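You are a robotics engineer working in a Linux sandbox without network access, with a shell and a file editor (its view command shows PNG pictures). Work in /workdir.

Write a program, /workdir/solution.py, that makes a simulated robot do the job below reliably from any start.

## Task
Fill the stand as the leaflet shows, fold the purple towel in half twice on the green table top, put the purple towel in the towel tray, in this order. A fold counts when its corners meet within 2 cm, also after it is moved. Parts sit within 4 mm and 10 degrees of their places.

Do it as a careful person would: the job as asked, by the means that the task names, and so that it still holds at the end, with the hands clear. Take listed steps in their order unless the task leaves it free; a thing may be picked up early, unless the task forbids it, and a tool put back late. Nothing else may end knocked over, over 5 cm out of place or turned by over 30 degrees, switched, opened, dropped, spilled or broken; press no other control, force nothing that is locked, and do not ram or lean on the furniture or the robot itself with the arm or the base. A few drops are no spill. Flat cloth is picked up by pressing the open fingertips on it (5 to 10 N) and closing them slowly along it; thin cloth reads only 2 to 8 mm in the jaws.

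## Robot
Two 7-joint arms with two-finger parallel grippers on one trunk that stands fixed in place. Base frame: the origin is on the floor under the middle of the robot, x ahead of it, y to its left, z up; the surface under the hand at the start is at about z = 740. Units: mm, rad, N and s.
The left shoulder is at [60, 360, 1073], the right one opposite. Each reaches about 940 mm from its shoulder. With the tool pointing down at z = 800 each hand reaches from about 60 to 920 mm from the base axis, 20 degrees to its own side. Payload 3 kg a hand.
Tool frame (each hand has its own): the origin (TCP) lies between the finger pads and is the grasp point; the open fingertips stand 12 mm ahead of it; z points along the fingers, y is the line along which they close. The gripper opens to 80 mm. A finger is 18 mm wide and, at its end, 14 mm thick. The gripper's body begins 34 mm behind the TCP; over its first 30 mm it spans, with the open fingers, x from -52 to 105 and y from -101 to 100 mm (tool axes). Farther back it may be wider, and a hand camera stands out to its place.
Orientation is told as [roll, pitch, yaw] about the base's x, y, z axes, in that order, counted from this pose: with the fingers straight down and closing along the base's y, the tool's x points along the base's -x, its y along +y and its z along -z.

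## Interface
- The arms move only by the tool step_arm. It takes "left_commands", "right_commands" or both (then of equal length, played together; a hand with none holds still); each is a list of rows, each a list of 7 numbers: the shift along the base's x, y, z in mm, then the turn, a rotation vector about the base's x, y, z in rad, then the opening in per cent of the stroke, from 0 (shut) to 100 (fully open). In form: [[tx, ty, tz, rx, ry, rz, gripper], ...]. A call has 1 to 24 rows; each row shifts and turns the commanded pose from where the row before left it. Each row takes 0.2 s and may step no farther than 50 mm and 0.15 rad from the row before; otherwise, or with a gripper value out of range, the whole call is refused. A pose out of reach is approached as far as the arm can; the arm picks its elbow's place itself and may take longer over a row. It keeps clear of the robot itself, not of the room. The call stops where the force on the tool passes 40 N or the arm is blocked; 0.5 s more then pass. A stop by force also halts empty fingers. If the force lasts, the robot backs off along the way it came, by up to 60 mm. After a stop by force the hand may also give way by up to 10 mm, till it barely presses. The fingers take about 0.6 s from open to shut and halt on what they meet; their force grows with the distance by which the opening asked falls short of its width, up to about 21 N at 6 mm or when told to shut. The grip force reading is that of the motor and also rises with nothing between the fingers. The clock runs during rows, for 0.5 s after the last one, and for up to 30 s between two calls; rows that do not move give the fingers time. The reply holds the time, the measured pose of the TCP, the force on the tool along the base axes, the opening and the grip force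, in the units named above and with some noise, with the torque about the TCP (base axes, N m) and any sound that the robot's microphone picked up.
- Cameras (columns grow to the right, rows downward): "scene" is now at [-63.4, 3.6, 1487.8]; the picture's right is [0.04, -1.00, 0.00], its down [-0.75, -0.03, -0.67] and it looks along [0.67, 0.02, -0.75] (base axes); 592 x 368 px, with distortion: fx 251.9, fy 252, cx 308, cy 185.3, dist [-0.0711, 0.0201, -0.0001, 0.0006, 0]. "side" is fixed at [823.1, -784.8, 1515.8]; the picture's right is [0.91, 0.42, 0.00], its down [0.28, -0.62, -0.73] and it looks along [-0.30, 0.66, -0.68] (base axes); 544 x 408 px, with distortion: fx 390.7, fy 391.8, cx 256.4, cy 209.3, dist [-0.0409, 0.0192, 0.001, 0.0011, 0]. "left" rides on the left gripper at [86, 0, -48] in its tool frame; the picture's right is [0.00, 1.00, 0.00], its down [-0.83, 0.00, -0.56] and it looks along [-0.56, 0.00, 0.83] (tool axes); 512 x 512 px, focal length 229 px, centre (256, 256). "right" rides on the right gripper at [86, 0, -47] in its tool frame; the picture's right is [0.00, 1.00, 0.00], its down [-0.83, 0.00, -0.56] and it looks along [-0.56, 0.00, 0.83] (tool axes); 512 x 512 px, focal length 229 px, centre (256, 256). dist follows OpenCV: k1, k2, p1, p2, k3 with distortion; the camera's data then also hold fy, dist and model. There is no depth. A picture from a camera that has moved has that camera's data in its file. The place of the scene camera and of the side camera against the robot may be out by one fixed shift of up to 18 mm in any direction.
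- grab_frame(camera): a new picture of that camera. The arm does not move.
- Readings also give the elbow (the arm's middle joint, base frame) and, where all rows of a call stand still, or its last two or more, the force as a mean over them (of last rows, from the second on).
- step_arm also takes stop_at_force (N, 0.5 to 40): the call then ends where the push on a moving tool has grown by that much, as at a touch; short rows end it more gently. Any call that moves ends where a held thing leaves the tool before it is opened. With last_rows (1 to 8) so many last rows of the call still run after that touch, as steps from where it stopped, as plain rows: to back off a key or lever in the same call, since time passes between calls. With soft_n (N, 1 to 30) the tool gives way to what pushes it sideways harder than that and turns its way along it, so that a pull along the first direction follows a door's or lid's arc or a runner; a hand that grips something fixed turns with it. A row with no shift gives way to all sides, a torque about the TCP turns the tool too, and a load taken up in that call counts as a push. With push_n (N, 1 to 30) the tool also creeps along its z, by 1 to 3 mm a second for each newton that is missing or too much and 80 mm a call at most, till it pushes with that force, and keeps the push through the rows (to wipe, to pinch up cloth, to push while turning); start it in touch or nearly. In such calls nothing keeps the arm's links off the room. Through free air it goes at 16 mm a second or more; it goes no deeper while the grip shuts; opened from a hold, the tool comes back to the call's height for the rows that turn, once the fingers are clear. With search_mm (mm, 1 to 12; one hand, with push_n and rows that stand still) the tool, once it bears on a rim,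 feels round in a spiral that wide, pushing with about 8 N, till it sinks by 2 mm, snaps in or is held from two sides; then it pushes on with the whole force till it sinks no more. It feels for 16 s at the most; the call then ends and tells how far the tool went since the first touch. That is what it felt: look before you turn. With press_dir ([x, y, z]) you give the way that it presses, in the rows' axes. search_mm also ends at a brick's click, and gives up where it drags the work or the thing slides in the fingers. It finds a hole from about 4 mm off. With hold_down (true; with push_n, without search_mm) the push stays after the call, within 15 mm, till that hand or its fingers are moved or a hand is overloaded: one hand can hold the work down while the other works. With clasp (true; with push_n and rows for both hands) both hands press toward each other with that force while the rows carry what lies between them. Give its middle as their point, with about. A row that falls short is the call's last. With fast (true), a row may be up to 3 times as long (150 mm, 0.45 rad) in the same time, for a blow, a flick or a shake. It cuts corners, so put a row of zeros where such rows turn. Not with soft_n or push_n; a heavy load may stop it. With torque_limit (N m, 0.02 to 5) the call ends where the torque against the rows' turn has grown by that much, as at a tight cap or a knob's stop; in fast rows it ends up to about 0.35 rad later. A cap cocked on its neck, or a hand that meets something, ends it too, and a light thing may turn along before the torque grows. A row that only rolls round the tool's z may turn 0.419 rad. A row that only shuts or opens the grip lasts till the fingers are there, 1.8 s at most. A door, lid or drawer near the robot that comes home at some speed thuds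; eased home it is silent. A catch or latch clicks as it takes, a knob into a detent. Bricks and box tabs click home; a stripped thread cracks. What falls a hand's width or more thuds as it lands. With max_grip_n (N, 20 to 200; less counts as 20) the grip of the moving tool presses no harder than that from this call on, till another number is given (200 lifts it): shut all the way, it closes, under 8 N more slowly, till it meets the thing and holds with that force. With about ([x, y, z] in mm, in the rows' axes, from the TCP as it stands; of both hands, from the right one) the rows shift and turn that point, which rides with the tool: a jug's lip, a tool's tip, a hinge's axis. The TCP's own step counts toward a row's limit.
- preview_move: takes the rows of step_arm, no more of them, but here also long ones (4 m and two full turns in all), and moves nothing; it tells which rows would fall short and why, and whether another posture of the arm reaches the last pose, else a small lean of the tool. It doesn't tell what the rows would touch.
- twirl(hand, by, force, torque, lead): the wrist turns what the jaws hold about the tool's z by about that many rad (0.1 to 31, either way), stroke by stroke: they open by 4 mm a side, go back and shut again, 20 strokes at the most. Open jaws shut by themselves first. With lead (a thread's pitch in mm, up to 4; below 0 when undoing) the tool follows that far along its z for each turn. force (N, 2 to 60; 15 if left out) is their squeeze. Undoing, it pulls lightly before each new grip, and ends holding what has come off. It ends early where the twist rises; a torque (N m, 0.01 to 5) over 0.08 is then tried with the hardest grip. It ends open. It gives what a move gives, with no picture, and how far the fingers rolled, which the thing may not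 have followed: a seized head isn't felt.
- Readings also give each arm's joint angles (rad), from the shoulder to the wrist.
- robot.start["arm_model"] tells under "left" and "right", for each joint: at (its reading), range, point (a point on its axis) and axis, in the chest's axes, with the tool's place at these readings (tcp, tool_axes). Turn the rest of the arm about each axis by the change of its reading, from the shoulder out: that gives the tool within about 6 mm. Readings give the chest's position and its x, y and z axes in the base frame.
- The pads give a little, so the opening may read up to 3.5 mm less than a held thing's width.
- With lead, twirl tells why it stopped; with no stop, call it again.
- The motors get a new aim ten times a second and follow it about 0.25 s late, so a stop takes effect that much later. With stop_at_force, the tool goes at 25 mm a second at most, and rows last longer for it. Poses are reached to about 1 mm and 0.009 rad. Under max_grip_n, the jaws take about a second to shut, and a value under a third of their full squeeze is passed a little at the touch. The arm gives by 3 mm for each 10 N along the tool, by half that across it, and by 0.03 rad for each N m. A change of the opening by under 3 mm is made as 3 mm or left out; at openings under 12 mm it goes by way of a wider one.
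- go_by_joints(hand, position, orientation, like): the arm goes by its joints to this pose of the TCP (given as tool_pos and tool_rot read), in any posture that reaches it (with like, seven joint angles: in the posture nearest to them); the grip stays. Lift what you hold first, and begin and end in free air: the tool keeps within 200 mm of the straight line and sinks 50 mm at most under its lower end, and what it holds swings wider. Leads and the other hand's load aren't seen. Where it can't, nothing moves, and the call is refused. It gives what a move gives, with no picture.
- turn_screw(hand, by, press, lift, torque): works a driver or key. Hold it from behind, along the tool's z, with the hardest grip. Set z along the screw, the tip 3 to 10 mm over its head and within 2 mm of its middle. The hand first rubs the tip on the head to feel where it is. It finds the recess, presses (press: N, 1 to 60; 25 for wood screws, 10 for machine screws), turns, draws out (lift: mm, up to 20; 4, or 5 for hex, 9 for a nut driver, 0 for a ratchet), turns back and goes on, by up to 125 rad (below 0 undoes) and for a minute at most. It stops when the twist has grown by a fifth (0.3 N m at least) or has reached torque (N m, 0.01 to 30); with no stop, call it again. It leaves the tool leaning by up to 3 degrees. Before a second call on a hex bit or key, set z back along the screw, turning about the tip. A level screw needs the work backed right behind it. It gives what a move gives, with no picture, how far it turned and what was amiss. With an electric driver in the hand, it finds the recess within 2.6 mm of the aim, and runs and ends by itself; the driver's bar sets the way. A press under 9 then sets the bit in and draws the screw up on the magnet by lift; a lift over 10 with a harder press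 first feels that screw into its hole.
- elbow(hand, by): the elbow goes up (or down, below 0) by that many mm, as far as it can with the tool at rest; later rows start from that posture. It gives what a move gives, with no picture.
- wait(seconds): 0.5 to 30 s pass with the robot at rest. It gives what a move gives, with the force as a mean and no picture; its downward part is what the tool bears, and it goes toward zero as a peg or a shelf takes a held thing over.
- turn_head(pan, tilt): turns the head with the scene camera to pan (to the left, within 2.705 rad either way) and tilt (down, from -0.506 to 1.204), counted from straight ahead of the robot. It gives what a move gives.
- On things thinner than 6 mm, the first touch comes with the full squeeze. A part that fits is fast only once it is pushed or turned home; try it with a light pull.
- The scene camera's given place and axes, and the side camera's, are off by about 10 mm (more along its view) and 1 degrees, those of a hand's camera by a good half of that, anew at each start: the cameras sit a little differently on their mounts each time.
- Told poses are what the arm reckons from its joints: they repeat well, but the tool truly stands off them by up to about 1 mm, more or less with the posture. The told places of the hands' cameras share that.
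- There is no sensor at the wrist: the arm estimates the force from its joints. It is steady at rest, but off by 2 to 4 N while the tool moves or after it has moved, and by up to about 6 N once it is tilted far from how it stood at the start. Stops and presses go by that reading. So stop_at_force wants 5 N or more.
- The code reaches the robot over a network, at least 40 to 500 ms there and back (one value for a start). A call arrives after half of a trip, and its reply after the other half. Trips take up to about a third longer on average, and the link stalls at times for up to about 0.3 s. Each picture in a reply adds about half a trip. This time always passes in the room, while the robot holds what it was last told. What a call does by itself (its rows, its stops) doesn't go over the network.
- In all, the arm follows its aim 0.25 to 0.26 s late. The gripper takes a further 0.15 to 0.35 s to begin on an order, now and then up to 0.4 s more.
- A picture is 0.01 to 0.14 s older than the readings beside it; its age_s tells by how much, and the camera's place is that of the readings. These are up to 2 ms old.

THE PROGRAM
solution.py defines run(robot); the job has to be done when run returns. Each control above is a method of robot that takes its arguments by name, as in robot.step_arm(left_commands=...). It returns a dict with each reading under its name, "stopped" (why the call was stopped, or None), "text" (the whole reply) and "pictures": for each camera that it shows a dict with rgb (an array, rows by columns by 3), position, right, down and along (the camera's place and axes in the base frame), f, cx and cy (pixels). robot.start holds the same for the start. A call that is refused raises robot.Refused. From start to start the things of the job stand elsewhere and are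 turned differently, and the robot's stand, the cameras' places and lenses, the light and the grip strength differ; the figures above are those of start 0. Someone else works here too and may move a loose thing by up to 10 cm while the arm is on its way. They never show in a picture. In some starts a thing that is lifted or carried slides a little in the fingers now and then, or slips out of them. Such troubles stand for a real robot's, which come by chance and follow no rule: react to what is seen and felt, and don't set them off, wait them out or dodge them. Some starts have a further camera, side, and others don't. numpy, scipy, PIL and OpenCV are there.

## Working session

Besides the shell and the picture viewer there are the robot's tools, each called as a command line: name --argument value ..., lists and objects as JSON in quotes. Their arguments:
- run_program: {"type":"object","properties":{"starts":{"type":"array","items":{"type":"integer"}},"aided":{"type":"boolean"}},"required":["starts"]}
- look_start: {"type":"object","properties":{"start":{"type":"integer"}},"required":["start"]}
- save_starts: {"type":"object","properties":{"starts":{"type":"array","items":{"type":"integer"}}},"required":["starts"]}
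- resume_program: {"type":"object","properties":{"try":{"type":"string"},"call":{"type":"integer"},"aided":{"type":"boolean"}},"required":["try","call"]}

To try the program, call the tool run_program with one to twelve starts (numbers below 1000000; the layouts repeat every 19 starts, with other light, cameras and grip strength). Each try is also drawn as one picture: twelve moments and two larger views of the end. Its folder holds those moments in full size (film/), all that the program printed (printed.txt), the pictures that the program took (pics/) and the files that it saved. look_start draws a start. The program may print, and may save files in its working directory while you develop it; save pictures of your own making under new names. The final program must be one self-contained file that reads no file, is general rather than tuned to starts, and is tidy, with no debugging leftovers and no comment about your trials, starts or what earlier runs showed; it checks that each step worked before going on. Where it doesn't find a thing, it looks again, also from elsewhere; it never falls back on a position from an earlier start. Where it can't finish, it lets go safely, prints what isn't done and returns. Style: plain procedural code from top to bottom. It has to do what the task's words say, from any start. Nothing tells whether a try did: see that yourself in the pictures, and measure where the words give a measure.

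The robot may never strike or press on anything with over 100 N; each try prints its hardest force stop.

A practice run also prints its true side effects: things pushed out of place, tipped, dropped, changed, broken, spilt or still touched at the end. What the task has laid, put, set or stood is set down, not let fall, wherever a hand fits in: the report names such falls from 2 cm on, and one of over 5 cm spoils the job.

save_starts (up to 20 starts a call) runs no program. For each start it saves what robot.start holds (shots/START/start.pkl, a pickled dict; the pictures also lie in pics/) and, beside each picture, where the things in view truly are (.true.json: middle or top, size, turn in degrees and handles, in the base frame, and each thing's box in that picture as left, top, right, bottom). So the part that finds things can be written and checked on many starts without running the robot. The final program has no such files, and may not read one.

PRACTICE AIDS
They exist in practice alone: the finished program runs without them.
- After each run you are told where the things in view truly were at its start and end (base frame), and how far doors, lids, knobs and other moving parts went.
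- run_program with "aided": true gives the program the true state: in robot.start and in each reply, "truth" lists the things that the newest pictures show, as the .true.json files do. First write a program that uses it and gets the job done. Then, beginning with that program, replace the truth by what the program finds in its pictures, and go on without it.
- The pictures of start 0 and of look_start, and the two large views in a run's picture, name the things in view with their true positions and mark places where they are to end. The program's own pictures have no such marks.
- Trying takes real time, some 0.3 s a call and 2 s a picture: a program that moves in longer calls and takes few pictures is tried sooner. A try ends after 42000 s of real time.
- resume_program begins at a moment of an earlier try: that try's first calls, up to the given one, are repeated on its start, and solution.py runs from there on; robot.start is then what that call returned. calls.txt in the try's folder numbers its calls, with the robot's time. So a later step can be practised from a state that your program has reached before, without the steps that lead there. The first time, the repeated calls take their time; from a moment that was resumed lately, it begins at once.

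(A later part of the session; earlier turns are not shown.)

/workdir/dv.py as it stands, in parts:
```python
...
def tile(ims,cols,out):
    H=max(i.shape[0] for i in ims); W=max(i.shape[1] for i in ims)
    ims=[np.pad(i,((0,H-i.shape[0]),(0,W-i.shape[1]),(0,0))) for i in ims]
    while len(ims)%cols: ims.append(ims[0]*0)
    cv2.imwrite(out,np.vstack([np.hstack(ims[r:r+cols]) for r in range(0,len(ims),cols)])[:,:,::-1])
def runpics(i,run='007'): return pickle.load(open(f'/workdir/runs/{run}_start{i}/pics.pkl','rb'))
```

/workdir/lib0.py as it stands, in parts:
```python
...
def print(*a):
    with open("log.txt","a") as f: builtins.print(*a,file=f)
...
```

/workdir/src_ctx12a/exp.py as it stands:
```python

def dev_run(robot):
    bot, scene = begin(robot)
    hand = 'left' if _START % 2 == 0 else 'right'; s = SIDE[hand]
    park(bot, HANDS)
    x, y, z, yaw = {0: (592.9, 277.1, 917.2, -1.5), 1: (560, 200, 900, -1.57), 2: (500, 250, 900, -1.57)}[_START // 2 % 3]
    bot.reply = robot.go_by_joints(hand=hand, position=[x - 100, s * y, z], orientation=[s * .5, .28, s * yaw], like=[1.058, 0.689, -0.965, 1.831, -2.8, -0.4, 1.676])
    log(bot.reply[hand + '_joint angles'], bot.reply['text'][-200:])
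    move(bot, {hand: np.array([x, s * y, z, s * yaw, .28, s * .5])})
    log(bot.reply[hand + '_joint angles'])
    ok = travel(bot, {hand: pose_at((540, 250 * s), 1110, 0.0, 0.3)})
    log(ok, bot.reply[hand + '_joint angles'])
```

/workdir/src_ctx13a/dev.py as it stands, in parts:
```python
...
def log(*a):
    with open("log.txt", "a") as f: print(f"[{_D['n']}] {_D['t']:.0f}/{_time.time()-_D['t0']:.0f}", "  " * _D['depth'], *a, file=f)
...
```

```bash
cd /workdir && cat > pk.py <<'E'
# packet data in the stack's own frame: rows A2,B2,B1,A1 ; columns across, along
import re,glob,numpy as np
from scipy.spatial.distance import pdist
def load(runs):
    out=[]
    for run in runs:
      for f in sorted(glob.glob(f'runs/{run}_start*/log.txt')):
        stage=None; cur=None
        for l in open(f):
            m=re.match(r'\[(\d+)\] (\d+)/\d+\s+(.*)',l)
            if not m: continue
            n,t,s=m.groups(); s=re.sub(r'\s+',' ',s)
            if re.match('> (fold_l|fold_c|carry)',s): stage=s.split()[1][:6]; gaps=[]; n0=int(n)
            if stage and s.startswith('. '):
                g=re.findall(r' g([\d.]+)',s); gaps+=[float(g[-1])] if g and float(g[-1])<25 else []
            if s.startswith('TOWEL'): C=np.array(eval(s[6:s.index(']]')+2]),float)
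            if s.startswith('rect') and stage:
                v=[float(x) for x in re.findall(r'-?\d+\.?\d*(?:e[-+]\d+)?',s)]; a=v[2]; R=np.array([[np.cos(a),-np.sin(a)],[np.sin(a),np.cos(a)]])
                L=(C[:,:2]-v[:2])@R; o=np.argsort(-C[:,2],kind='stable')
                if stage=='fold_l': cur=dict(name=f.split('/')[1].replace('_start',':'),strip=v[3:6],g1=gaps,SL=L,SZ=C[:,2])
                elif cur is not None and gaps:
                    A=L*np.sign(L.mean(axis=0))
                    if stage=='fold_c': cur.update(order=o,table=A[o],g2=(gaps[0],gaps[-1]),n2=n0,z=C[o,2]-740); out.append(cur)
                    elif 'order' in cur: cur.update(tray=A[cur['order']],g3=(gaps[0],gaps[-1]),n3=n0)
                stage=None
    return out
if __name__=='__main__':
    np.set_printoptions(precision=1,suppress=True,linewidth=200)
    D=load(['047','049','050'])
    good=[d for d in D if pdist(d['table']).max()<30 and abs(d['strip'][1]-455)<7.5 and tuple(d['order']) in ((3,2,1,0),(0,1,2,3),(1,0,3,2),(2,3,0,1))]
    T=np.array([d['table']-d['table'][2] for d in good]); print(len(D),len(good)); print('table rel B1\n',T.mean(0).T,'\n',T.std(0).T)
    S=np.array([(d['tray']-d['table'])-(d['tray']-d['table'])[2] for d in good if 'tray' in d and pdist(d['tray']).max()<30]); print(len(S),'carry shift\n',S.mean(0).T,'\n',S.std(0).T)
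    for d in sorted(good,key=lambda d:d['g2'][1]):
        t=d['table']; L,Z=d['SL'],d['SZ']; o=d['order']; s2=np.abs(L[o[1]])-np.abs(L[o[0]])
        print(d['name'],d['g2'],'len',round(d['strip'][1]),'stripB2-A2',s2,'B2-A2',t[1]-t[0],'change',t[1]-t[0]-s2,'B1-A1',t[2]-t[3],'B2-B1',t[1]-t[2],'z',d['z'][:2])
E
python3 pk.py
```

```text
48 37
table rel B1
 [[ -6.1  -0.6   0.  -10.2]
 [-13.3  -1.7   0.   -7.4]] 
 [[6.4 5.2 0.  6.9]
 [5.  4.4 0.  4. ]]
28 carry shift
 [[ 1.2  0.8  0.   7.9]
 [-0.4 -1.3  0.  -7. ]] 
 [[3.2 2.3 0.  3.5]
 [3.2 2.1 0.  2.9]]
049:110 (8.5, 4.5) len 455 stripB2-A2 [11.1 -5.9] B2-A2 [15.9 18.2] change [ 4.9 24.1] B1-A1 [16.4  7.2] B2-B1 [-6.1 -1.7] z [24. 15.]
050:203 (8.4, 4.9) len 457 stripB2-A2 [ 6.1 -5.9] B2-A2 [13.4 20.1] change [ 7.4 26. ] B1-A1 [12.3  4.1] B2-B1 [-5.8  2.4] z [23. 21.]
050:204 (8.4, 5.1) len 459 stripB2-A2 [ 11. -10.] B2-A2 [ 8.6 19.8] change [-2.4 29.8] B1-A1 [13.3  9.6] B2-B1 [-2.1 -4.9] z [23. 18.]
050:208 (7.5, 5.1) len 461 stripB2-A2 [  7.2 -10.9] B2-A2 [ 3.3 17.7] change [-3.9 28.6] B1-A1 [-2.2 14.4] B2-B1 [7.6 4.1] z [24. 11.]
050:207 (8.9, 5.2) len 460 stripB2-A2 [ 5.2 -7.9] B2-A2 [ 6.1 15.6] change [ 0.9 23.5] B1-A1 [10.5  6.3] B2-B1 [-5.1 -0.6] z [23. 21.]
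047:113 (9.0, 5.9) len 461 stripB2-A2 [ 9.1 -8.9] B2-A2 [4.4 8.8] change [-4.6 17.7] B1-A1 [13.5  9.3] B2-B1 [-8.1 -1.6] z [23. 15.]
047:112 (7.0, 6.2) len 456 stripB2-A2 [ 0.2 -4. ] B2-A2 [ 2.  11.9] change [ 1.8 15.9] B1-A1 [14.4  3.9] B2-B1 [-2.   0.2] z [24. 16.]
049:119 (9.4, 6.2) len 458 stripB2-A2 [ 6.1 -1.8] B2-A2 [ 1.6 12.9] change [-4.4 14.8] B1-A1 [13.1  2.3] B2-B1 [-8.8  4.4] z [24. 17.]
050:202 (9.8, 6.2) len 458 stripB2-A2 [10.7 -8.1] B2-A2 [ 5.9 15. ] change [-4.8 23.1] B1-A1 [12.2  7.2] B2-B1 [-0.2 -1. ] z [22. 17.]
050:209 (6.9, 6.2) len 461 stripB2-A2 [  6.3 -15.9] B2-A2 [7.2 2.6] change [ 0.8 18.5] B1-A1 [-3.3 11.2] B2-B1 [ 6.8 -3.4] z [23. 17.]
050:207 (7.4, 6.3) len 462 stripB2-A2 [ 10.1 -11.9] B2-A2 [7.4 8.6] change [-2.7 20.5] B1-A1 [11.5 10.4] B2-B1 [-0.1 -3. ] z [25. 14.]
050:203 (11.9, 6.4) len 460 stripB2-A2 [ 6.2 -8.9] B2-A2 [ 4.7 11.7] change [-1.5 20.6] B1-A1 [6.4 6.6] B2-B1 [-1.1 -0.9] z [25. 18.]
047:105 (9.2, 6.5) len 451 stripB2-A2 [ 9.4 -6. ] B2-A2 [ 5.9 15.4] change [-3.5 21.4] B1-A1 [19.   6.2] B2-B1 [-2.8 -0.5] z [24. 14.]
050:210 (7.7, 6.5) len 462 stripB2-A2 [  4.6 -22.9] B2-A2 [ 3.9 -3.1] change [-0.7 19.8] B1-A1 [-17.3  18.2] B2-B1 [ 14.9 -20.9] z [22.  9.]
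050:211 (7.0, 6.5) len 454 stripB2-A2 [ 5.  -3.9] B2-A2 [5.6 8.6] change [ 0.6 12.6] B1-A1 [12.4  5.1] B2-B1 [-3.9  1.3] z [25. 18.]
047:107 (8.4, 6.6) len 457 stripB2-A2 [ 3.4 -7.5] B2-A2 [3.7 7.4] change [ 0.3 14.9] B1-A1 [8.4 5.3] B2-B1 [1.2 0.8] z [24. 15.]
049:115 (13.0, 6.6) len 457 stripB2-A2 [  2.2 -11.2] B2-A2 [-1.8 15.7] change [-4.  26.9] B1-A1 [3.7 4.8] B2-B1 [1.4 2.6] z [21. 20.]
050:204 (7.0, 6.6) len 462 stripB2-A2 [ 17.2 -15.8] B2-A2 [17.  -0.8] change [-0.2 15. ] B1-A1 [10.8 15.5] B2-B1 [ 6.9 -1.3] z [19. 11.]
047:105 (7.8, 6.7) len 457 stripB2-A2 [  7.3 -13.1] B2-A2 [7.9 3.4] change [ 0.6 16.4] B1-A1 [-0.7 12.2] B2-B1 [ 9.4 -5.7] z [24. 20.]
047:108 (9.0, 6.7) len 460 stripB2-A2 [-3.2 -8.9] B2-A2 [-4.7 11.1] change [-1.5 20.1] B1-A1 [12.2  7.6] B2-B1 [-7.9  4.2] z [26. 17.]
047:107 (8.8, 6.8) len 456 stripB2-A2 [ 3.7 -8.5] B2-A2 [3.  8.5] change [-0.6 17. ] B1-A1 [12.2  8.4] B2-B1 [-1.4 -1.7] z [24. 18.]
050:201 (7.8, 6.8) len 456 stripB2-A2 [ 1.8 -7.1] B2-A2 [1.3 7.5] change [-0.5 14.6] B1-A1 [5.8 7. ] B2-B1 [ 4.2 -2.7] z [22. 16.]
047:104 (8.1, 6.9) len 461 stripB2-A2 [ 10.3 -13.8] B2-A2 [11.4  5.1] change [ 1.2 18.9] B1-A1 [4.8 9.6] B2-B1 [ 1.8 -3.2] z [26. 12.]
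047:100 (8.5, 7.0) len 458 stripB2-A2 [  4. -12.] B2-A2 [6.3 7.8] change [ 2.3 19.8] B1-A1 [19.4  9.2] B2-B1 [ 1.8 -5.1] z [27.  8.]
050:202 (9.8, 7.0) len 452 stripB2-A2 [ 8.  -4.6] B2-A2 [ 3.4 14.6] change [-4.5 19.3] B1-A1 [15.5  4.6] B2-B1 [-3.4 -1.3] z [24. 16.]
050:202 (8.2, 7.0) len 456 stripB2-A2 [ 3.6 -9.6] B2-A2 [11.8 16.9] change [ 8.2 26.5] B1-A1 [15.8  6.9] B2-B1 [-3.6 -2.3] z [24. 16.]
050:206 (8.2, 7.0) len 461 stripB2-A2 [  6.2 -11.9] B2-A2 [6.3 5.6] change [ 0.1 17.5] B1-A1 [ 8.6 10.5] B2-B1 [ 0.8 -3.1] z [22. 15.]
050:210 (9.2, 7.0) len 452 stripB2-A2 [ 5.9 -7.4] B2-A2 [-0.3 14.6] change [-6.2 21.9] B1-A1 [10.8  2.3] B2-B1 [ 0.3 -1. ] z [24. 14.]
047:112 (10.0, 7.2) len 455 stripB2-A2 [ 4. -5.] B2-A2 [-1.5 16.1] change [-5.6 21. ] B1-A1 [14.   0.6] B2-B1 [-8.   1.2] z [28. 15.]
047:102 (12.6, 7.3) len 450 stripB2-A2 [ 3.1 -2.7] B2-A2 [ 1.5 11.6] change [-1.6 14.2] B1-A1 [13.6 -0.6] B2-B1 [ 0.2 -1.4] z [20. 16.]
047:108 (11.8, 7.6) len 457 stripB2-A2 [ 6.  -1.9] B2-A2 [-1.2 19. ] change [-7.2 20.9] B1-A1 [16.   1.2] B2-B1 [-7.   2.9] z [26. 16.]
050:200 (12.2, 7.8) len 458 stripB2-A2 [ 6.6 -9. ] B2-A2 [ 3.  15.5] change [-3.6 24.6] B1-A1 [13.3  7.4] B2-B1 [-3.5  2. ] z [21. 15.]
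049:109 (10.7, 9.0) len 459 stripB2-A2 [10. -8.] B2-A2 [ 6.6 12.7] change [-3.4 20.7] B1-A1 [14.5  9.3] B2-B1 [-1.3 -5.9] z [23. 16.]
050:205 (13.6, 9.0) len 455 stripB2-A2 [ 7.2 -8.9] B2-A2 [ 4.8 10.7] change [-2.4 19.6] B1-A1 [8.5 6.4] B2-B1 [-3.3 -3.8] z [24. 18.]
050:206 (9.6, 9.2) len 462 stripB2-A2 [14.2 -9.7] B2-A2 [10.9 15.4] change [-3.3 25.1] B1-A1 [13.6 10.2] B2-B1 [-1.2 -2.9] z [22. 20.]
050:204 (13.2, 11.2) len 459 stripB2-A2 [  7. -13.] B2-A2 [ 9.9 14.4] change [ 2.9 27.4] B1-A1 [12.6 10.3] B2-B1 [ 1.5 -9.1] z [23. 19.]
047:100 (13.7, 12.8) len 455 stripB2-A2 [ 4.9 -5. ] B2-A2 [ 6.3 10.8] change [ 1.4 15.9] B1-A1 [11.1  2.7] B2-B1 [ 6.  -1.2] z [24. 11.]
```

```bash
cd /workdir && cat off.py | tail -25; cat > pv.py <<'E'
from off import *
items=[s.split(':') for s in sys.argv[1:]]; ims=[]
for st,k in items:
    P=runpics(int(st),'050'); T=[i for i,p in enumerate(P) if p.get('tag')=='aslant']; i=T[int(k)]
    for j in (i,i+1):
        im=np.clip(P[j]['pic']['rgb'][40:340,56:456]*1.35,0,255).astype(np.uint8).copy(); im=cv2.resize(im,None,fx=1.25,fy=1.25,interpolation=cv2.INTER_CUBIC)
        cv2.putText(im,f'{st}:{k}',(4,14),0,.5,(255,255,255)); ims.append(im)
tile(ims,4,'v/a.png')
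E
python3 pv.py 204:0 204:1 206:0 202:3 211:0 206:2
```

```text
    V=[]
    for v in P:
        h=v['hand']
        if 'reply' in v: bot.reply=v['reply']
        else:
            p=v['pic']; r,d,a=(np.array(p[k]) for k in ('right','down','along')); A=np.c_[-.83*d-.56*a,r,-.56*d+.83*a]
            bot.reply={h+'_finger_gap':v.get('gap',80),h+'_tool_pos':p['position']-A@CAMERA_IN_TOOL,h+'_tool_rot':Rotation.from_matrix(A@TOOL_DOWN).as_euler('xyz'),h+'_joint angles':[0]*7}
        if v.get('mount') is not None: bot.mount_error[v['hand']]=v['mount']
        V.append(read_picture(bot,v['hand'],v['pic']))
    return V
def labelimg(v):
    C={GREEN:(60,110,60),WHITE:(255,255,255),WOOD:(140,90,40),PINK:(255,150,170),PURPLE:(140,0,200),ORANGE:(255,70,0),YELLOW:(255,255,0),BLUE:(0,60,255),GREY:(90,90,90)}
    im=np.zeros(v.colour.shape+(3,),np.uint8)
    for k,c in C.items(): im[v.colour==k]=c
    return im
def tplace(t): return np.r_[t['centre'][:2],np.radians(t['yaw'])]
def true_scene(i):
    bot,scene=new(); T=things(i); c=np.array(T['green table top']['top'][:2])
    scene.table=np.array([c-[360,690],c+[360,690]]); scene.stand.place=tplace(T['guest stand'])
    scene.tray.place=tplace(T['towel tray']) if 'towel tray' in T and 'centre' in T['towel tray'] else np.array([600,-450,-1.57])
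    if 'guest stand leaflet' in T:
        p=tplace(T['guest stand leaflet']); p[2]+=np.pi/2; p[:2]-=96*heading(p[2]); scene.leaflet.place=p
    else: scene.leaflet.place=np.array([scene.stand.place[0]+150,scene.stand.place[1]-100,0])
    for p in scene.parts: p.place=tplace(T[NAMES[p.name]])
    return bot,scene
```

View /workdir/v/a.png

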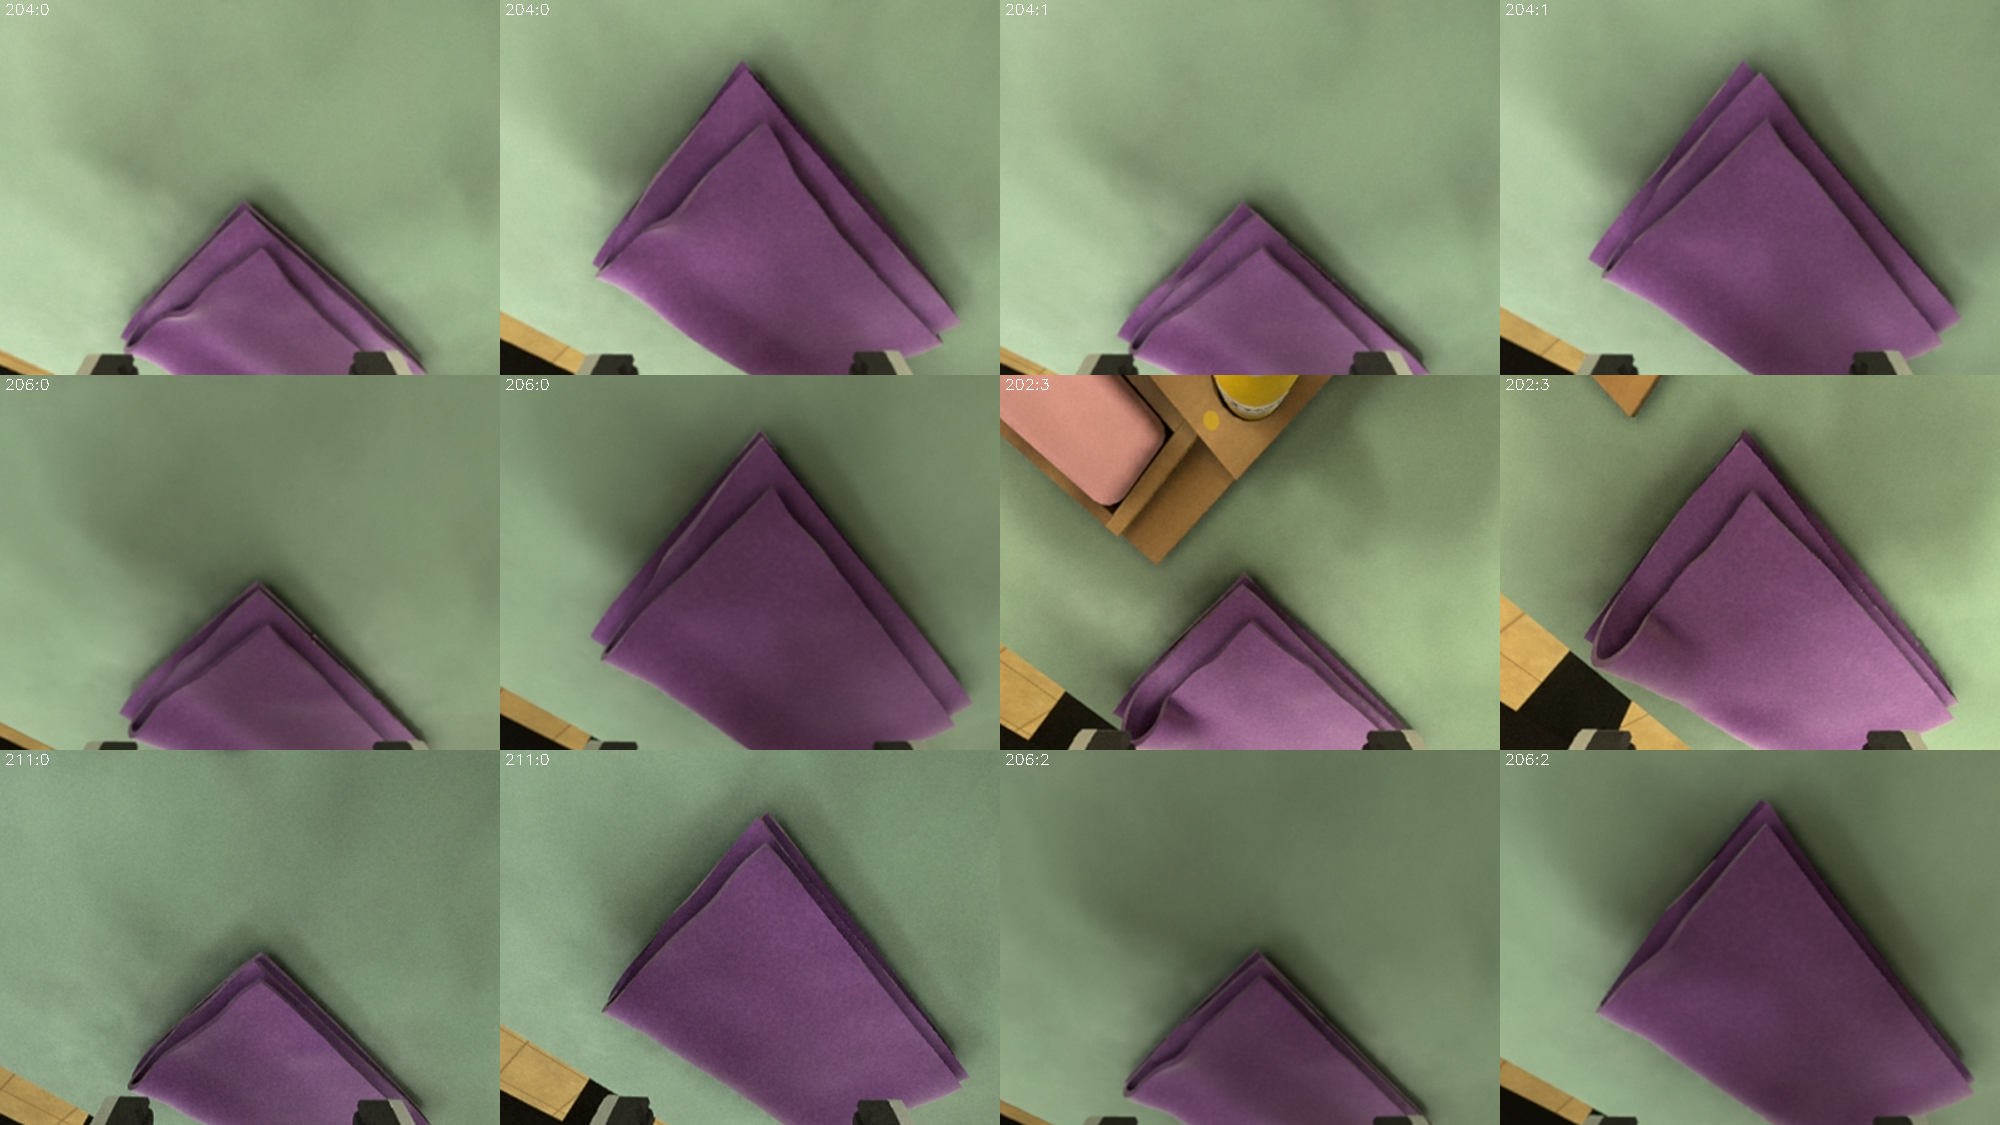

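```bash
cd /workdir && cp -r src src_ctx14a && wc -l src/*.py && cat src/p5_fold.py
```

```text
  100 src/dev.py
   22 src/exp.py
  232 src/p1_move.py
  363 src/p2_see.py
  479 src/p3_stand.py
  438 src/p4_spread.py
  271 src/p5_fold.py
   24 src/p9_run.py
   14 src/state.py
 1943 total


# ---------------------------------------------------------------- folding the towel

SKEW = 0.35
HEM_GAP = 50.0
PACKET_GAP = 70.0
PACKET_OFFSET = 24.0


def folds_shown(towel):
    """How often the towel lies folded in half with its layers even; 0 for any other shape."""
    for folds, size in ((1, STRIP), (2, PACKET)):
        if np.abs(towel.size - size).max() < 9.5 and raggedness(towel) < 19:
            return folds
    return 0


def loose_sides(scene, towel):
    """The ways from the folded towel's middle to its open long side and to the end where its hems meet."""
    axes = heading(towel.place[2] + np.array([0, np.pi / 2])).T
    return axes * np.sign(axes @ scene.loose_corner)[:, None]


def layered_way(end, forward, hang, drag, roll, last_roll):
    """A way that lays hanging layers down; the hand's roll toward the rear sets how they are staggered."""
    way = drape_way(end, forward, hang, drag)
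    way[:, 5] = roll_toward(end, -forward) * np.array([roll] * 4 + [last_roll])
    way[0, 2] += 8
    return way


def way_forward(ways):
    way = next(iter(ways.values()))
    return unit(way[-1, :2] - way[0, :2])


def lay_fits(ways, points, gap):
    """Whether the hands keep clear of the points along their ways and as they open at the end."""
    opened = {hand: shifted(way[-1], (gap / 2 - 4) * way_forward(ways)) for hand, way in ways.items()}
    return hands_fit(opened, points, 3, gap + 8) and ways_fit(ways, points, 5, 20)


def choose_lay(bot, scene, options, gap):
    """The first pair of picks and ways that the hands can follow clear of other things, or None."""
    points = obstacles(scene)
    for picks, ways in options:
        lifts = {hand: np.linspace(at_level(picks[hand], way[0, 2]), way[0], 4) for hand, way in ways.items()}
        if lay_fits(ways, points, gap) and all(clearance(pose, 20, points) > 5 for hand in ways for pose in lifts[hand]):
            park(bot, set(HANDS) - set(ways))
            if can_follow(bot, {hand: [picks[hand], lifts[hand][0], *way] for hand, way in ways.items()}):
                return picks, ways
    return None


def lay_layers(bot, scene, ways, gap, draw_back):
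    """Lift what the hands hold until it hangs free, lay it down along the ways and let go; tells whether they did."""
    lifts = {hand: [at_level(tool_pose(bot, hand), way[0, 2] + 10), way[0]] for hand, way in ways.items()}
    if not (set(ways) <= set(holding(bot)) and move(bot, lifts, step=25)):
        return False
    scene.towel = np.array([at_height((way[2, :2] + way[-1, :2]) / 2, TABLE) for way in ways.values()])
    upright = {hand: np.r_[way[-1, :5], 0] for hand, way in ways.items()}
    laid = move(bot, {hand: way[1:] for hand, way in ways.items()}, step=20) or move(bot, upright, step=20)
    if laid:
        release(bot, ways, way_forward(ways), gap, draw_back)
    return laid


def strip_ways(mat, lead, span, roll):
    """Ways that lay the towel, hanging from its middle line, on the mat with that line forward (lead 1) or backward."""
    return {hand: layered_way(end, lead * heading(mat[2]), 128, 55, roll, roll)
            for hand, end in edge_poses(mat, 53 * lead, span, TABLE + 40).items()}


def flip_way(own_end, other_end, open_side):
    """The pose to pinch one end of the strip, and then the way over to its other end."""
    along, half = unit(other_end - own_end), np.linalg.norm(other_end - own_end) / 2
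    middle, yaw = (own_end + other_end) / 2 + 12 * open_side, near_angle(bearing(along) - np.pi / 2, 0.0, np.pi)
    way = [pose_at(middle - (half + 5 - HEM_GAP / 2) * along, TABLE + 18, yaw)]
    ahead = roll_toward(way[0], along)
    way[0][5] = 0.12 * ahead
    for angle in np.radians([12, 30, 60, 90, 120, 145, 162, 174]):
        radius = (half + 5 - HEM_GAP) * (1 - 0.1 * np.sin(angle) ** 2 - 0.05 * abs(np.sin(2 * angle)))
        height = 10 + radius * np.sin(angle)
        roll = np.clip(np.pi / 2 - angle, *np.array([-1, 1]) * min(0.5, height / 75))
        spot = middle - radius * np.cos(angle) * along + (3 * along + 4 * open_side) * angle / np.pi
        tips = pose_at(spot, TABLE + height, yaw, 0.0, roll * ahead)
        way.append(tips - np.r_[12 * tool_axes(tips)[:, 2], 0, 0, 0])
    return np.array(way)


def flip_fits(hand, way, points, room):
    opened = shifted(way[-1], 26 * way_forward({hand: way}))
    return hands_fit({hand: opened}, points, room, 68) and ways_fit({hand: way[:-1]}, points, room, HEM_GAP)


def packet_poses(hems, open_side, hem_side, points):
    """Poses of the right hand across the folded towel's hems, with the outer finger on the table beyond them."""
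    spot, yaw = hems + PACKET_OFFSET * open_side - (PACKET_GAP / 2 - 5) * hem_side, bearing(hem_side) - np.pi / 2
    poses = [pose_at(spot, TABLE + 24, wrist_yaw("right", spot, yaw + turn), 0.0, roll)
             for turn, roll in ((0.0, -0.2), (np.pi, 0.2))]
    return [pose for pose in sorted(poses, key=lambda pose: abs(pose[3])) if hands_fit({"right": pose}, points, 4, PACKET_GAP)]


def flipping_hand(mat, points):
    """The hand that can fold a strip that lies about on the mat, so that it can be taken up then; or None."""
    for hand in HANDS[::-1]:
        along = -SIDE[hand] * heading(mat[2] + np.pi / 2)
        if all(flip_fits(hand, flip_way(mat[:2] - half * along, mat[:2] + half * along, side), points, 6)
               and packet_poses(mat[:2] + (half + 4) * along, side, along, points)
               for half in (STRIP[1] / 2 + 14, STRIP[1] / 2) for side in np.outer([-1.5, 1.5], heading(mat[2]))):
            return hand
    return None


def fold_lengthwise(bot, scene, towel):
    """Lift the towel by the middles of its short hems, so that its halves hang side by side, and lay it down.

    The hands pinch askew. That shifts the upper half toward the end that will stay on the table, and so makes up
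    for its shorter way round the inside of the second bend.
    """
    hems = hem_poses(scene, towel)
    span = np.linalg.norm(hems["left"][:2] - hems["right"][:2]) + 2
    mat = choose_mat(scene, *STRIP, STRIP[1], lambda mat, points: (
        lay_fits(strip_ways(mat, -1, span, 0.45), points, PINCH_GAP) and flipping_hand(mat, points)))
    scene.flipper = flipping_hand(mat, obstacles(scene))
    skew = np.array([0, 0, 0, SIDE[scene.flipper] * SKEW, 0, 0])
    options = (({hand: hems[hand] - lead * skew for hand in HANDS}, strip_ways(mat, lead, span, roll))
               for roll in (0.45, 0.2) for lead in (-1, 1))
    plan = choose_lay(bot, scene, options, PINCH_GAP)
    if plan:
        pinch(bot, plan[0], FOLD_GAP)
        lay_layers(bot, scene, plan[1], PINCH_GAP, 25)
        scene.loose_corner = -way_forward(plan[1])
    return bool(plan)


def fold_crosswise(bot, scene, strip):
    """Pinch up one end of the strip and lay it over onto the other."""
    hand, open_side = scene.flipper, loose_sides(scene, strip)[0]
    own_end, other_end = rectangle_corners(strip).mean(axis=1)[::-SIDE[hand]]
    way, along = flip_way(own_end, other_end, open_side), unit(other_end - own_end)
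    if not flip_fits(hand, way, obstacles(scene), 1):
        return False
    park(bot, [OTHER[hand]])
    pinch(bot, {hand: way[0]}, HEM_GAP, along)
    if holding(bot) and move(bot, {hand: way[1:-1]}, step=22) and move(bot, {hand: way[-1]}, step=12):
        release(bot, [hand], along, 60, draw_back=0)
    scene.loose_corner, scene.towel = open_side + along, at_height([other_end - 110 * along], TABLE)
    return True


# ---------------------------------------------------------------- putting the towel in the tray

def tray_options(scene, picks, open_side, hem_side):
    """Picks, and ways that lay the towel along the tray, hems forward; cramped ways come last."""
    along = heading(near_angle(scene.tray.place[2] + np.pi / 2, 0.0, np.pi))
    for most_shift, last_roll, pick, forward in product((1, 45), (0.3, 0.15, -0.1), picks, (along, -along)):
        turn = bearing(forward) - bearing(hem_side)
        spot = scene.tray.place[:2] + 58 * forward + PACKET_OFFSET * turned(open_side, turn)
        end = pose_at(spot, TRAY_FLOOR + 48, wrist_yaw("right", spot, pick[3] + turn))
        way = layered_way(end, forward, 191, 35, -0.3, last_roll)
        way[0, :2] += 12 * forward
        shift = within_reach("right", way[0]) - way[0]
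        if np.linalg.norm(shift) < most_shift:
            way[:2] += shift
            yield {"right": pick}, {"right": way}


def carry_to_tray(bot, scene, packet):
    """Take all four layers at the hems, look whether the tray is still in its place and lay them in it."""
    sides = open_side, hem_side = loose_sides(scene, packet)
    picks = packet_poses(packet.place[:2] + packet.size[1] / 2 * hem_side, *sides, obstacles(scene))
    plan = choose_lay(bot, scene, tray_options(scene, picks, *sides), 60)
    if not plan:
        return False
    pinch(bot, plan[0], PACKET_GAP, -hem_side)
    if finger_gap(bot, "right") < 9.5:
        release(bot, ["right"], hem_side, PACKET_GAP - 8, draw_back=0)
        return True
    now, start = tool_pose(bot, "right"), plan[1]["right"][0]
    hanging = pose_at(now[:2] - 95 * hem_side, start[2] + 20, now[3])
    over_tray = pose_at(start[:2], hanging[2], start[3])
    if move(bot, {"right": [raised(now, 47), hanging, over_tray]}, step=24):
        planned_for = scene.tray.place
        follow_furnishings(scene, [look(bot, "right")])
        if scene.tray.place is not planned_for:
            plan = choose_lay(bot, scene, tray_options(scene, [over_tray], *turned(sides, start[3] - now[3])), 60)
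        if plan and lay_layers(bot, scene, plan[1], 60, 0):
            scene.loose_corner = turned(scene.loose_corner, plan[1]["right"][0, 3] - now[3])
    return True


def lies_in_tray(scene, towel):
    return inside(towel.outline, scene.tray.place, 110, 150).all()


# ---------------------------------------------------------------- checking the folded towel

def top_tip(view, corner, sides, z):
    """Where the top layer ends, counted from the corner along both sides: there the purple first gets duller."""
    purple = np.log(np.maximum(view.rgb @ (0.5, -1.0, 0.5), 2))
    steps, tip = np.arange(-34, 12, 0.5), np.full(2, -14.0)
    for axis in (1, 0, 1, 0):
        spots = lattice(steps, tip[1 - axis] - np.arange(5, 15))[:, ::1 - 2 * axis]
        profile = sample(view, purple, at_height(corner + spots @ sides, z)).reshape(len(steps), -1).mean(axis=1)
        drop = np.nan_to_num(profile[:-4] - profile[4:])
        tip[axis] = steps[np.argmax((drop[:-1] > 0.08) & (drop[:-1] >= drop[1:])) + 2]
    return tip


def outer_tips(view, corner, sides, z):
    """The tips that stand out farthest toward the open side, between the sides and toward the hems."""
    spots = spots_round((0, 0), 28, 0.5)
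    cloth = sample(view, view.tone[..., :2].min(axis=2), at_height(corner + spots @ sides, z)) > 0.2
    return spots[np.argmax(spots @ heading(np.radians([25, 45, 65])) + 100 * cloth[:, None], axis=0)]


def felt_height(bot, scene, spot, yaw):
    """The height at which the shut fingers of the right hand bear on the spot; not a number if they don't get there."""
    poses = [pose_at(spot, TABLE + 22, wrist_yaw("right", spot, yaw + turn)) for turn in (0.0, np.pi)]
    poses = [pose for pose in poses if hands_fit({"right": pose}, obstacles(scene), 2, 0.0)]
    if not (poses and travel(bot, {"right": raised(poses[0], 30)}, level=TABLE + 70, opening=0.0)):
        return np.nan
    move(bot, {"right": poses[0]}, step=5, stop_at_force=7)
    set_fingers(bot, ["right"], [0] * 5, push_n=8)
    pressed = tool_pose(bot, "right")
    move(bot, {"right": at_level(pressed, TABLE + 70)}, step=25)
    return pressed[2]


def corners_meet(bot, scene, packet):
    """Feel whether the hidden corner lies flat under the others, and look how far apart these are."""
    sides = loose_sides(scene, packet)
    corner, inward = packet.place[:2] + (packet.size / 2 - 4) @ sides, -heading(np.pi / 3) @ sides
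    park(bot, ["left"])
    at_middle, at_corner = (felt_height(bot, scene, corner + depth * inward, bearing(inward)) for depth in (110, 19))
    if abs(at_middle - at_corner - 1.1) > 1.7:
        return False
    outward = unit(sides.sum(axis=0))
    floor, yaws = TRAY_FLOOR if lies_in_tray(scene, packet) else TABLE, bearing(-outward) + VIEW_TURNS
    aslant = look_down(bot, scene, "right", at_height(corner + 66 * outward, floor + 25), yaws[:5])
    above = look_down(bot, scene, "right", at_height(corner, floor + 25), yaws)
    tips = outer_tips(above, corner, sides, floor + 10) if above else np.zeros((3, 2))
    if aslant:
        tips = np.vstack([tips, top_tip(aslant, corner, sides, floor + 25)])
    return pdist(tips).max() < 18.5


def fold_and_stow(bot, scene):
    """Take the next step with the towel and look at it, until it lies folded twice in the tray.

    A towel whose corners don't meet is spread and folded anew, as long as there is time for that.
    """
    folds = 0
    while bot.reply["t"] < TIME_LIMIT:
        towel = towel if folds else spread_towel(bot, scene)
        tried = (fold_lengthwise, fold_crosswise, carry_to_tray)[folds](bot, scene, towel)
        give_up_hold(bot)
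        towel = see_towel(bot, scene, TABLE + (7, 12, 16)[folds])
        folds = min(folds_shown(towel), folds + 1) if tried else 0
        neat = folds < 2 or corners_meet(bot, scene, towel)
        if not neat and bot.reply["t"] < TIME_LIMIT - 600:
            folds = 0
        elif folds == 2 and lies_in_tray(scene, towel):
            if not neat:
                raise Unfinished("the towel lies in the tray, but its corners are too far apart")
            return
    raise Unfinished("the towel does not lie folded in the tray")
```

```bash
cd /workdir && cat src/p9_run.py src/exp.py src/dev.py build.sh
```

```text
# ---------------------------------------------------------------- the job

def begin(robot):
    bot = SimpleNamespace(robot=robot, reply=robot.start, opening={hand: STROKE for hand in HANDS},
                          table_tone={}, mount_error={hand: np.zeros(6) for hand in HANDS})
    scene = SimpleNamespace(table=None, stand=STAND, tray=TRAY, leaflet=LEAFLET, parts=leaflet_parts(),
                            used_spots=np.zeros((0, 2)), towel=np.zeros((0, 3)), loose_corner=np.zeros(2), flipper=None)
    for part in scene.parts:
        part.place, part.stance, part.seated, part.lift = None, part.stances[0], False, 0.0
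    return bot, scene


def run(robot):
    bot, scene = begin(robot)
    steps = [(look_round, "finding the things"), (fill_stand, "filling the stand"),
             (fold_and_stow, "folding the towel and putting it in the tray"), (fill_stand, "a last look at the stand")]
    try:
        while steps:
            steps[0][0](bot, scene)
            steps.pop(0)
    except (Unfinished, robot.Refused) as trouble:
        print(f"Stopped: {trouble}. Not done: {'; '.join(name for _, name in steps)}.")
        give_up_hold(bot)
    park(bot, HANDS)

def _true_local(corner, sides):
    t = _D['truth'].get('purple towel')
    if not t: return ''
    C = np.array(t['own_corners'], float); C = C[np.argsort(-C[:, 2], kind='stable')]
    return f"{((C[:, :2] - corner) @ sides.T).round().astype(int).tolist()} z {(C[:, 2] - TABLE).astype(int).tolist()} MAX {pdist(C[:, :2]).max():.1f}"
_result('top_tip', 'felt_height')
_cm, _ot, _ld = corners_meet, outer_tips, look_down
def outer_tips(*a):
    r = _ot(*a); log('= outer_tips', r.tolist()); return r
def look_down(bot, scene, hand, target, yaws):
    v = _ld(bot, scene, hand, target, yaws)
    if hand == 'right':
        if v: _D['pics'][-1].update(tag='aslant' if len(yaws) == 5 else 'above', **_D['cinfo'])
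        else: log('   NO SHOT', len(yaws))
    return v
def corners_meet(bot, scene, packet):
    sides = loose_sides(scene, packet); corner = packet.place[:2] + (packet.size / 2 - 4) @ sides; intray = lies_in_tray(scene, packet)
    _D['cinfo'] = dict(corner=corner, sides=sides, intray=intray)
    log('   CHECK', int(intray), _true_local(corner, sides))
    r = _cm(bot, scene, packet); log('   VERDICT', r, _true_local(corner, sides))
    return r


# ======== dev tail
import os as _os, time as _time, pickle as _pickle, traceback as _tb, functools as _ft
np.set_printoptions(precision=2, suppress=True, linewidth=200)
_D = dict(t0=_time.time(), t=0.0, pics=[], truth={}, depth=0, n=0)
_TRY, _START = (int(v) for v in _os.path.basename(_os.getcwd()).split('_start')) if '_start' in _os.getcwd() else (0, 0)
def log(*a):
    with open("log.txt", "a") as f: print(f"[{_D['n']}] {_D['t']:.0f}/{_time.time()-_D['t0']:.0f}", "  " * _D['depth'], *a, file=f)
def _truth(r):
    for x in r.get('truth') or []:
        if 'centre' in x or x['name'] not in _D['truth']: _D['truth'][x['name']] = x
class _Proxy:
    def __init__(s, r): s._r = r; s.start = r.start; s.Refused = r.Refused; _truth(r.start); _D['t'] = r.start['t']
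    def __getattr__(s, name):
        def call(**k):
            _D['n'] += 1
            if _D['t'] > globals().get('_CAP', 1e9): raise RuntimeError('time cap')
            try: r = getattr(s._r, name)(**k)
            except s._r.Refused as e:
                log('REFUSED', name, str(e)[:200]); raise
            _truth(r); _D['t'] = r.get('t', _D['t'])
            if name == 'grab_frame':
                _D['pics'].append(dict(hand=k['camera'], pic=r['pictures'][k['camera']], truth=r.get('truth'), n=_D['n'], gap=_D.get('gap', {}).get(k['camera'], 80),
                                       reply={a:b for a,b in _D['bot'].reply.items() if a not in ('pictures','truth','arm_model')}, mount=_D['bot'].mount_error.get(k['camera']) if 'bot' in _D else None))
                log('pic', len(_D['pics']) - 1, k['camera'])
            elif name == 'preview_move':
                if 'short' in r['text']: log('preview', r['text'][:220])
            else:
                _D['gap'] = {h: r[h + '_finger_gap'] for h in HANDS}
                hs = [h for h in HANDS if h + '_commands' in k or k.get('hand') == h]
                extra = {a: b for a, b in k.items() if 'commands' not in a and name == 'step_arm'}
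                log('.', name if name != 'step_arm' else len(k[hs[0] + '_commands']), extra or '', *[f"{h[0]} {r[h+'_tool_pos']} {np.array(r[h+'_tool_rot'])[::-1]} F{r[h+'_contact_force']} g{r[h+'_finger_gap']}" for h in hs], ('STOP ' + r['stopped'][:150]) if r.get('stopped') else '',
                    *['NOTE ' + l[:260] for l in r['text'].split('\n') if l and not r.get('stopped') and not l.startswith(('t:', 'left_', 'right_', 'chest', 'head', 'left joints', 'right joints'))])
            return r
        return call
def _short(v):
    if isinstance(v, SimpleNamespace):
        if hasattr(v, 'name'): return v.name
        if hasattr(v, 'robot') or hasattr(v, 'parts') or hasattr(v, 'rgb') or hasattr(v, 'points') or hasattr(v, 'cloth'): return ''
        return '{' + ' '.join(f'{a}={_short(b)}' for a, b in vars(v).items()) + '}'
    if isinstance(v, np.ndarray): return str(v) if v.size <= 12 else f'<{v.shape}>'
    if isinstance(v, (list, tuple)): return '(' + ' '.join(_short(x) for x in v[:6]) + ')'
    if isinstance(v, dict): return '{' + ' '.join(f'{a}:{_short(b)}' for a, b in v.items()) + '}'
    if isinstance(v, float): return f'{v:.2f}'
    return str(v)
def _trace(*names):
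    for name in names:
        if name not in globals(): continue
        def wrap(f, name=name):
            def g(*a, **k):
                log('>', name, *[_short(x) for x in a]); _D['depth'] += 1
                try: r = f(*a, **k)
                finally: _D['depth'] -= 1
                log('<', name, _short(r)); return r
            return g
        globals()[name] = wrap(globals()[name])
def _result(*names):
    for name in names:
        if name not in globals(): continue
        def wrap(f, name=name):
            def g(*a, **k):
                t = _time.process_time(); r = f(*a, **k); log('=', name, _short(r), f'{_time.process_time()-t:.1f}s'); return r
            return g
        globals()[name] = wrap(globals()[name])
_NAMES = {'stand': 'guest stand', 'tray': 'towel tray', 'beaker': 'guest beaker', 'shampoo': 'small shampoo bottle', 'bath foam': 'small bath foam bottle', 'lotion': 'small lotion bottle', 'soap': 'guest soap'}
def _check(name, things):
    f = globals()[name]
    def g(*a, **k):
        r = f(*a, **k)
        for th in things(*a):
            t = _D['truth'].get(_NAMES.get(th.name))
            if t and th.place is not None: log('   err', th.name, th.place[:2] - t['centre'][:2], round(float(np.degrees(near_angle(th.place[2] - np.radians(t['yaw']), 0, np.pi))), 1), 'z', t['foot_top_z'], 'tilt', t['tilt'])
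        return r
    globals()[name] = g
_check('look_round', lambda b, s: [s.stand, s.tray, *s.parts]); _check('inspect_part', lambda b, s, p, *a: [p]); _check('measure_stand', lambda b, s, p: [s.stand])
def _towel():
    t = _D['truth'].get('purple towel')
    if t: log('   TOWEL', [[int(v) for v in c] for c in t['own_corners']], 'open', t['lies_open'], 'top', t['top_z'])
_shape = towel_shape
def towel_shape(*a, **k):
    r = _shape(*a, **k); _towel()
    if r:
        log('   seen', round(r.area), [(c.tip.round().astype(int).tolist(), round(float(c.angle), 1), round(float(c.flaw), 1)) for c in r.corners])
        log('   rect', r.place, r.size, round(float(raggedness(r)), 1))
    return r
_trace('spread_towel', 'pinch', 'take_hold', 'lay_between_hands', 'take_corner', 'take_trailing_tip', 'lay_by_edge', 'lay_by_diagonal', 'trail', 'release', 'fold_lengthwise', 'fold_crosswise', 'carry_to_tray', 'lay_layers', 'give_up_hold')
_result('folds_shown', 'lies_in_tray', 'sits_in_stand', 'choose_mat', 'plan_edges', 'edge_share', 'note_place')
_trace('look_round', 'seat_part', 'pick_part', 'insert_part', 'set_down', 'inspect_part', 'find_mouth', 'found_on_stand')
_result('find', 'fit_edges', 'calibrate', 'choose_move', 'find_table')
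_begin = begin
def begin(robot):
    bot, scene = _begin(robot); _D['bot'], _D['scene'] = bot, scene; return bot, scene
_run = run
def run(robot):
    try: (globals().get('dev_run') or _run)(_Proxy(robot))
    except Exception as e: log(_tb.format_exc()); print(repr(e) if 'time cap' in str(e) else _tb.format_exc()[-600:])
    finally:
        log('mount', _D['bot'].mount_error if 'bot' in _D else '')
        _pickle.dump(_D['pics'], open('pics.pkl', 'wb'))
#!/bin/sh
cd /workdir; cat src/p[0-9]*.py "$@" > solution.py; python3 -c "import ast;ast.parse(open('solution.py').read())" && python3 -c "import solution" && wc -l solution.py
```

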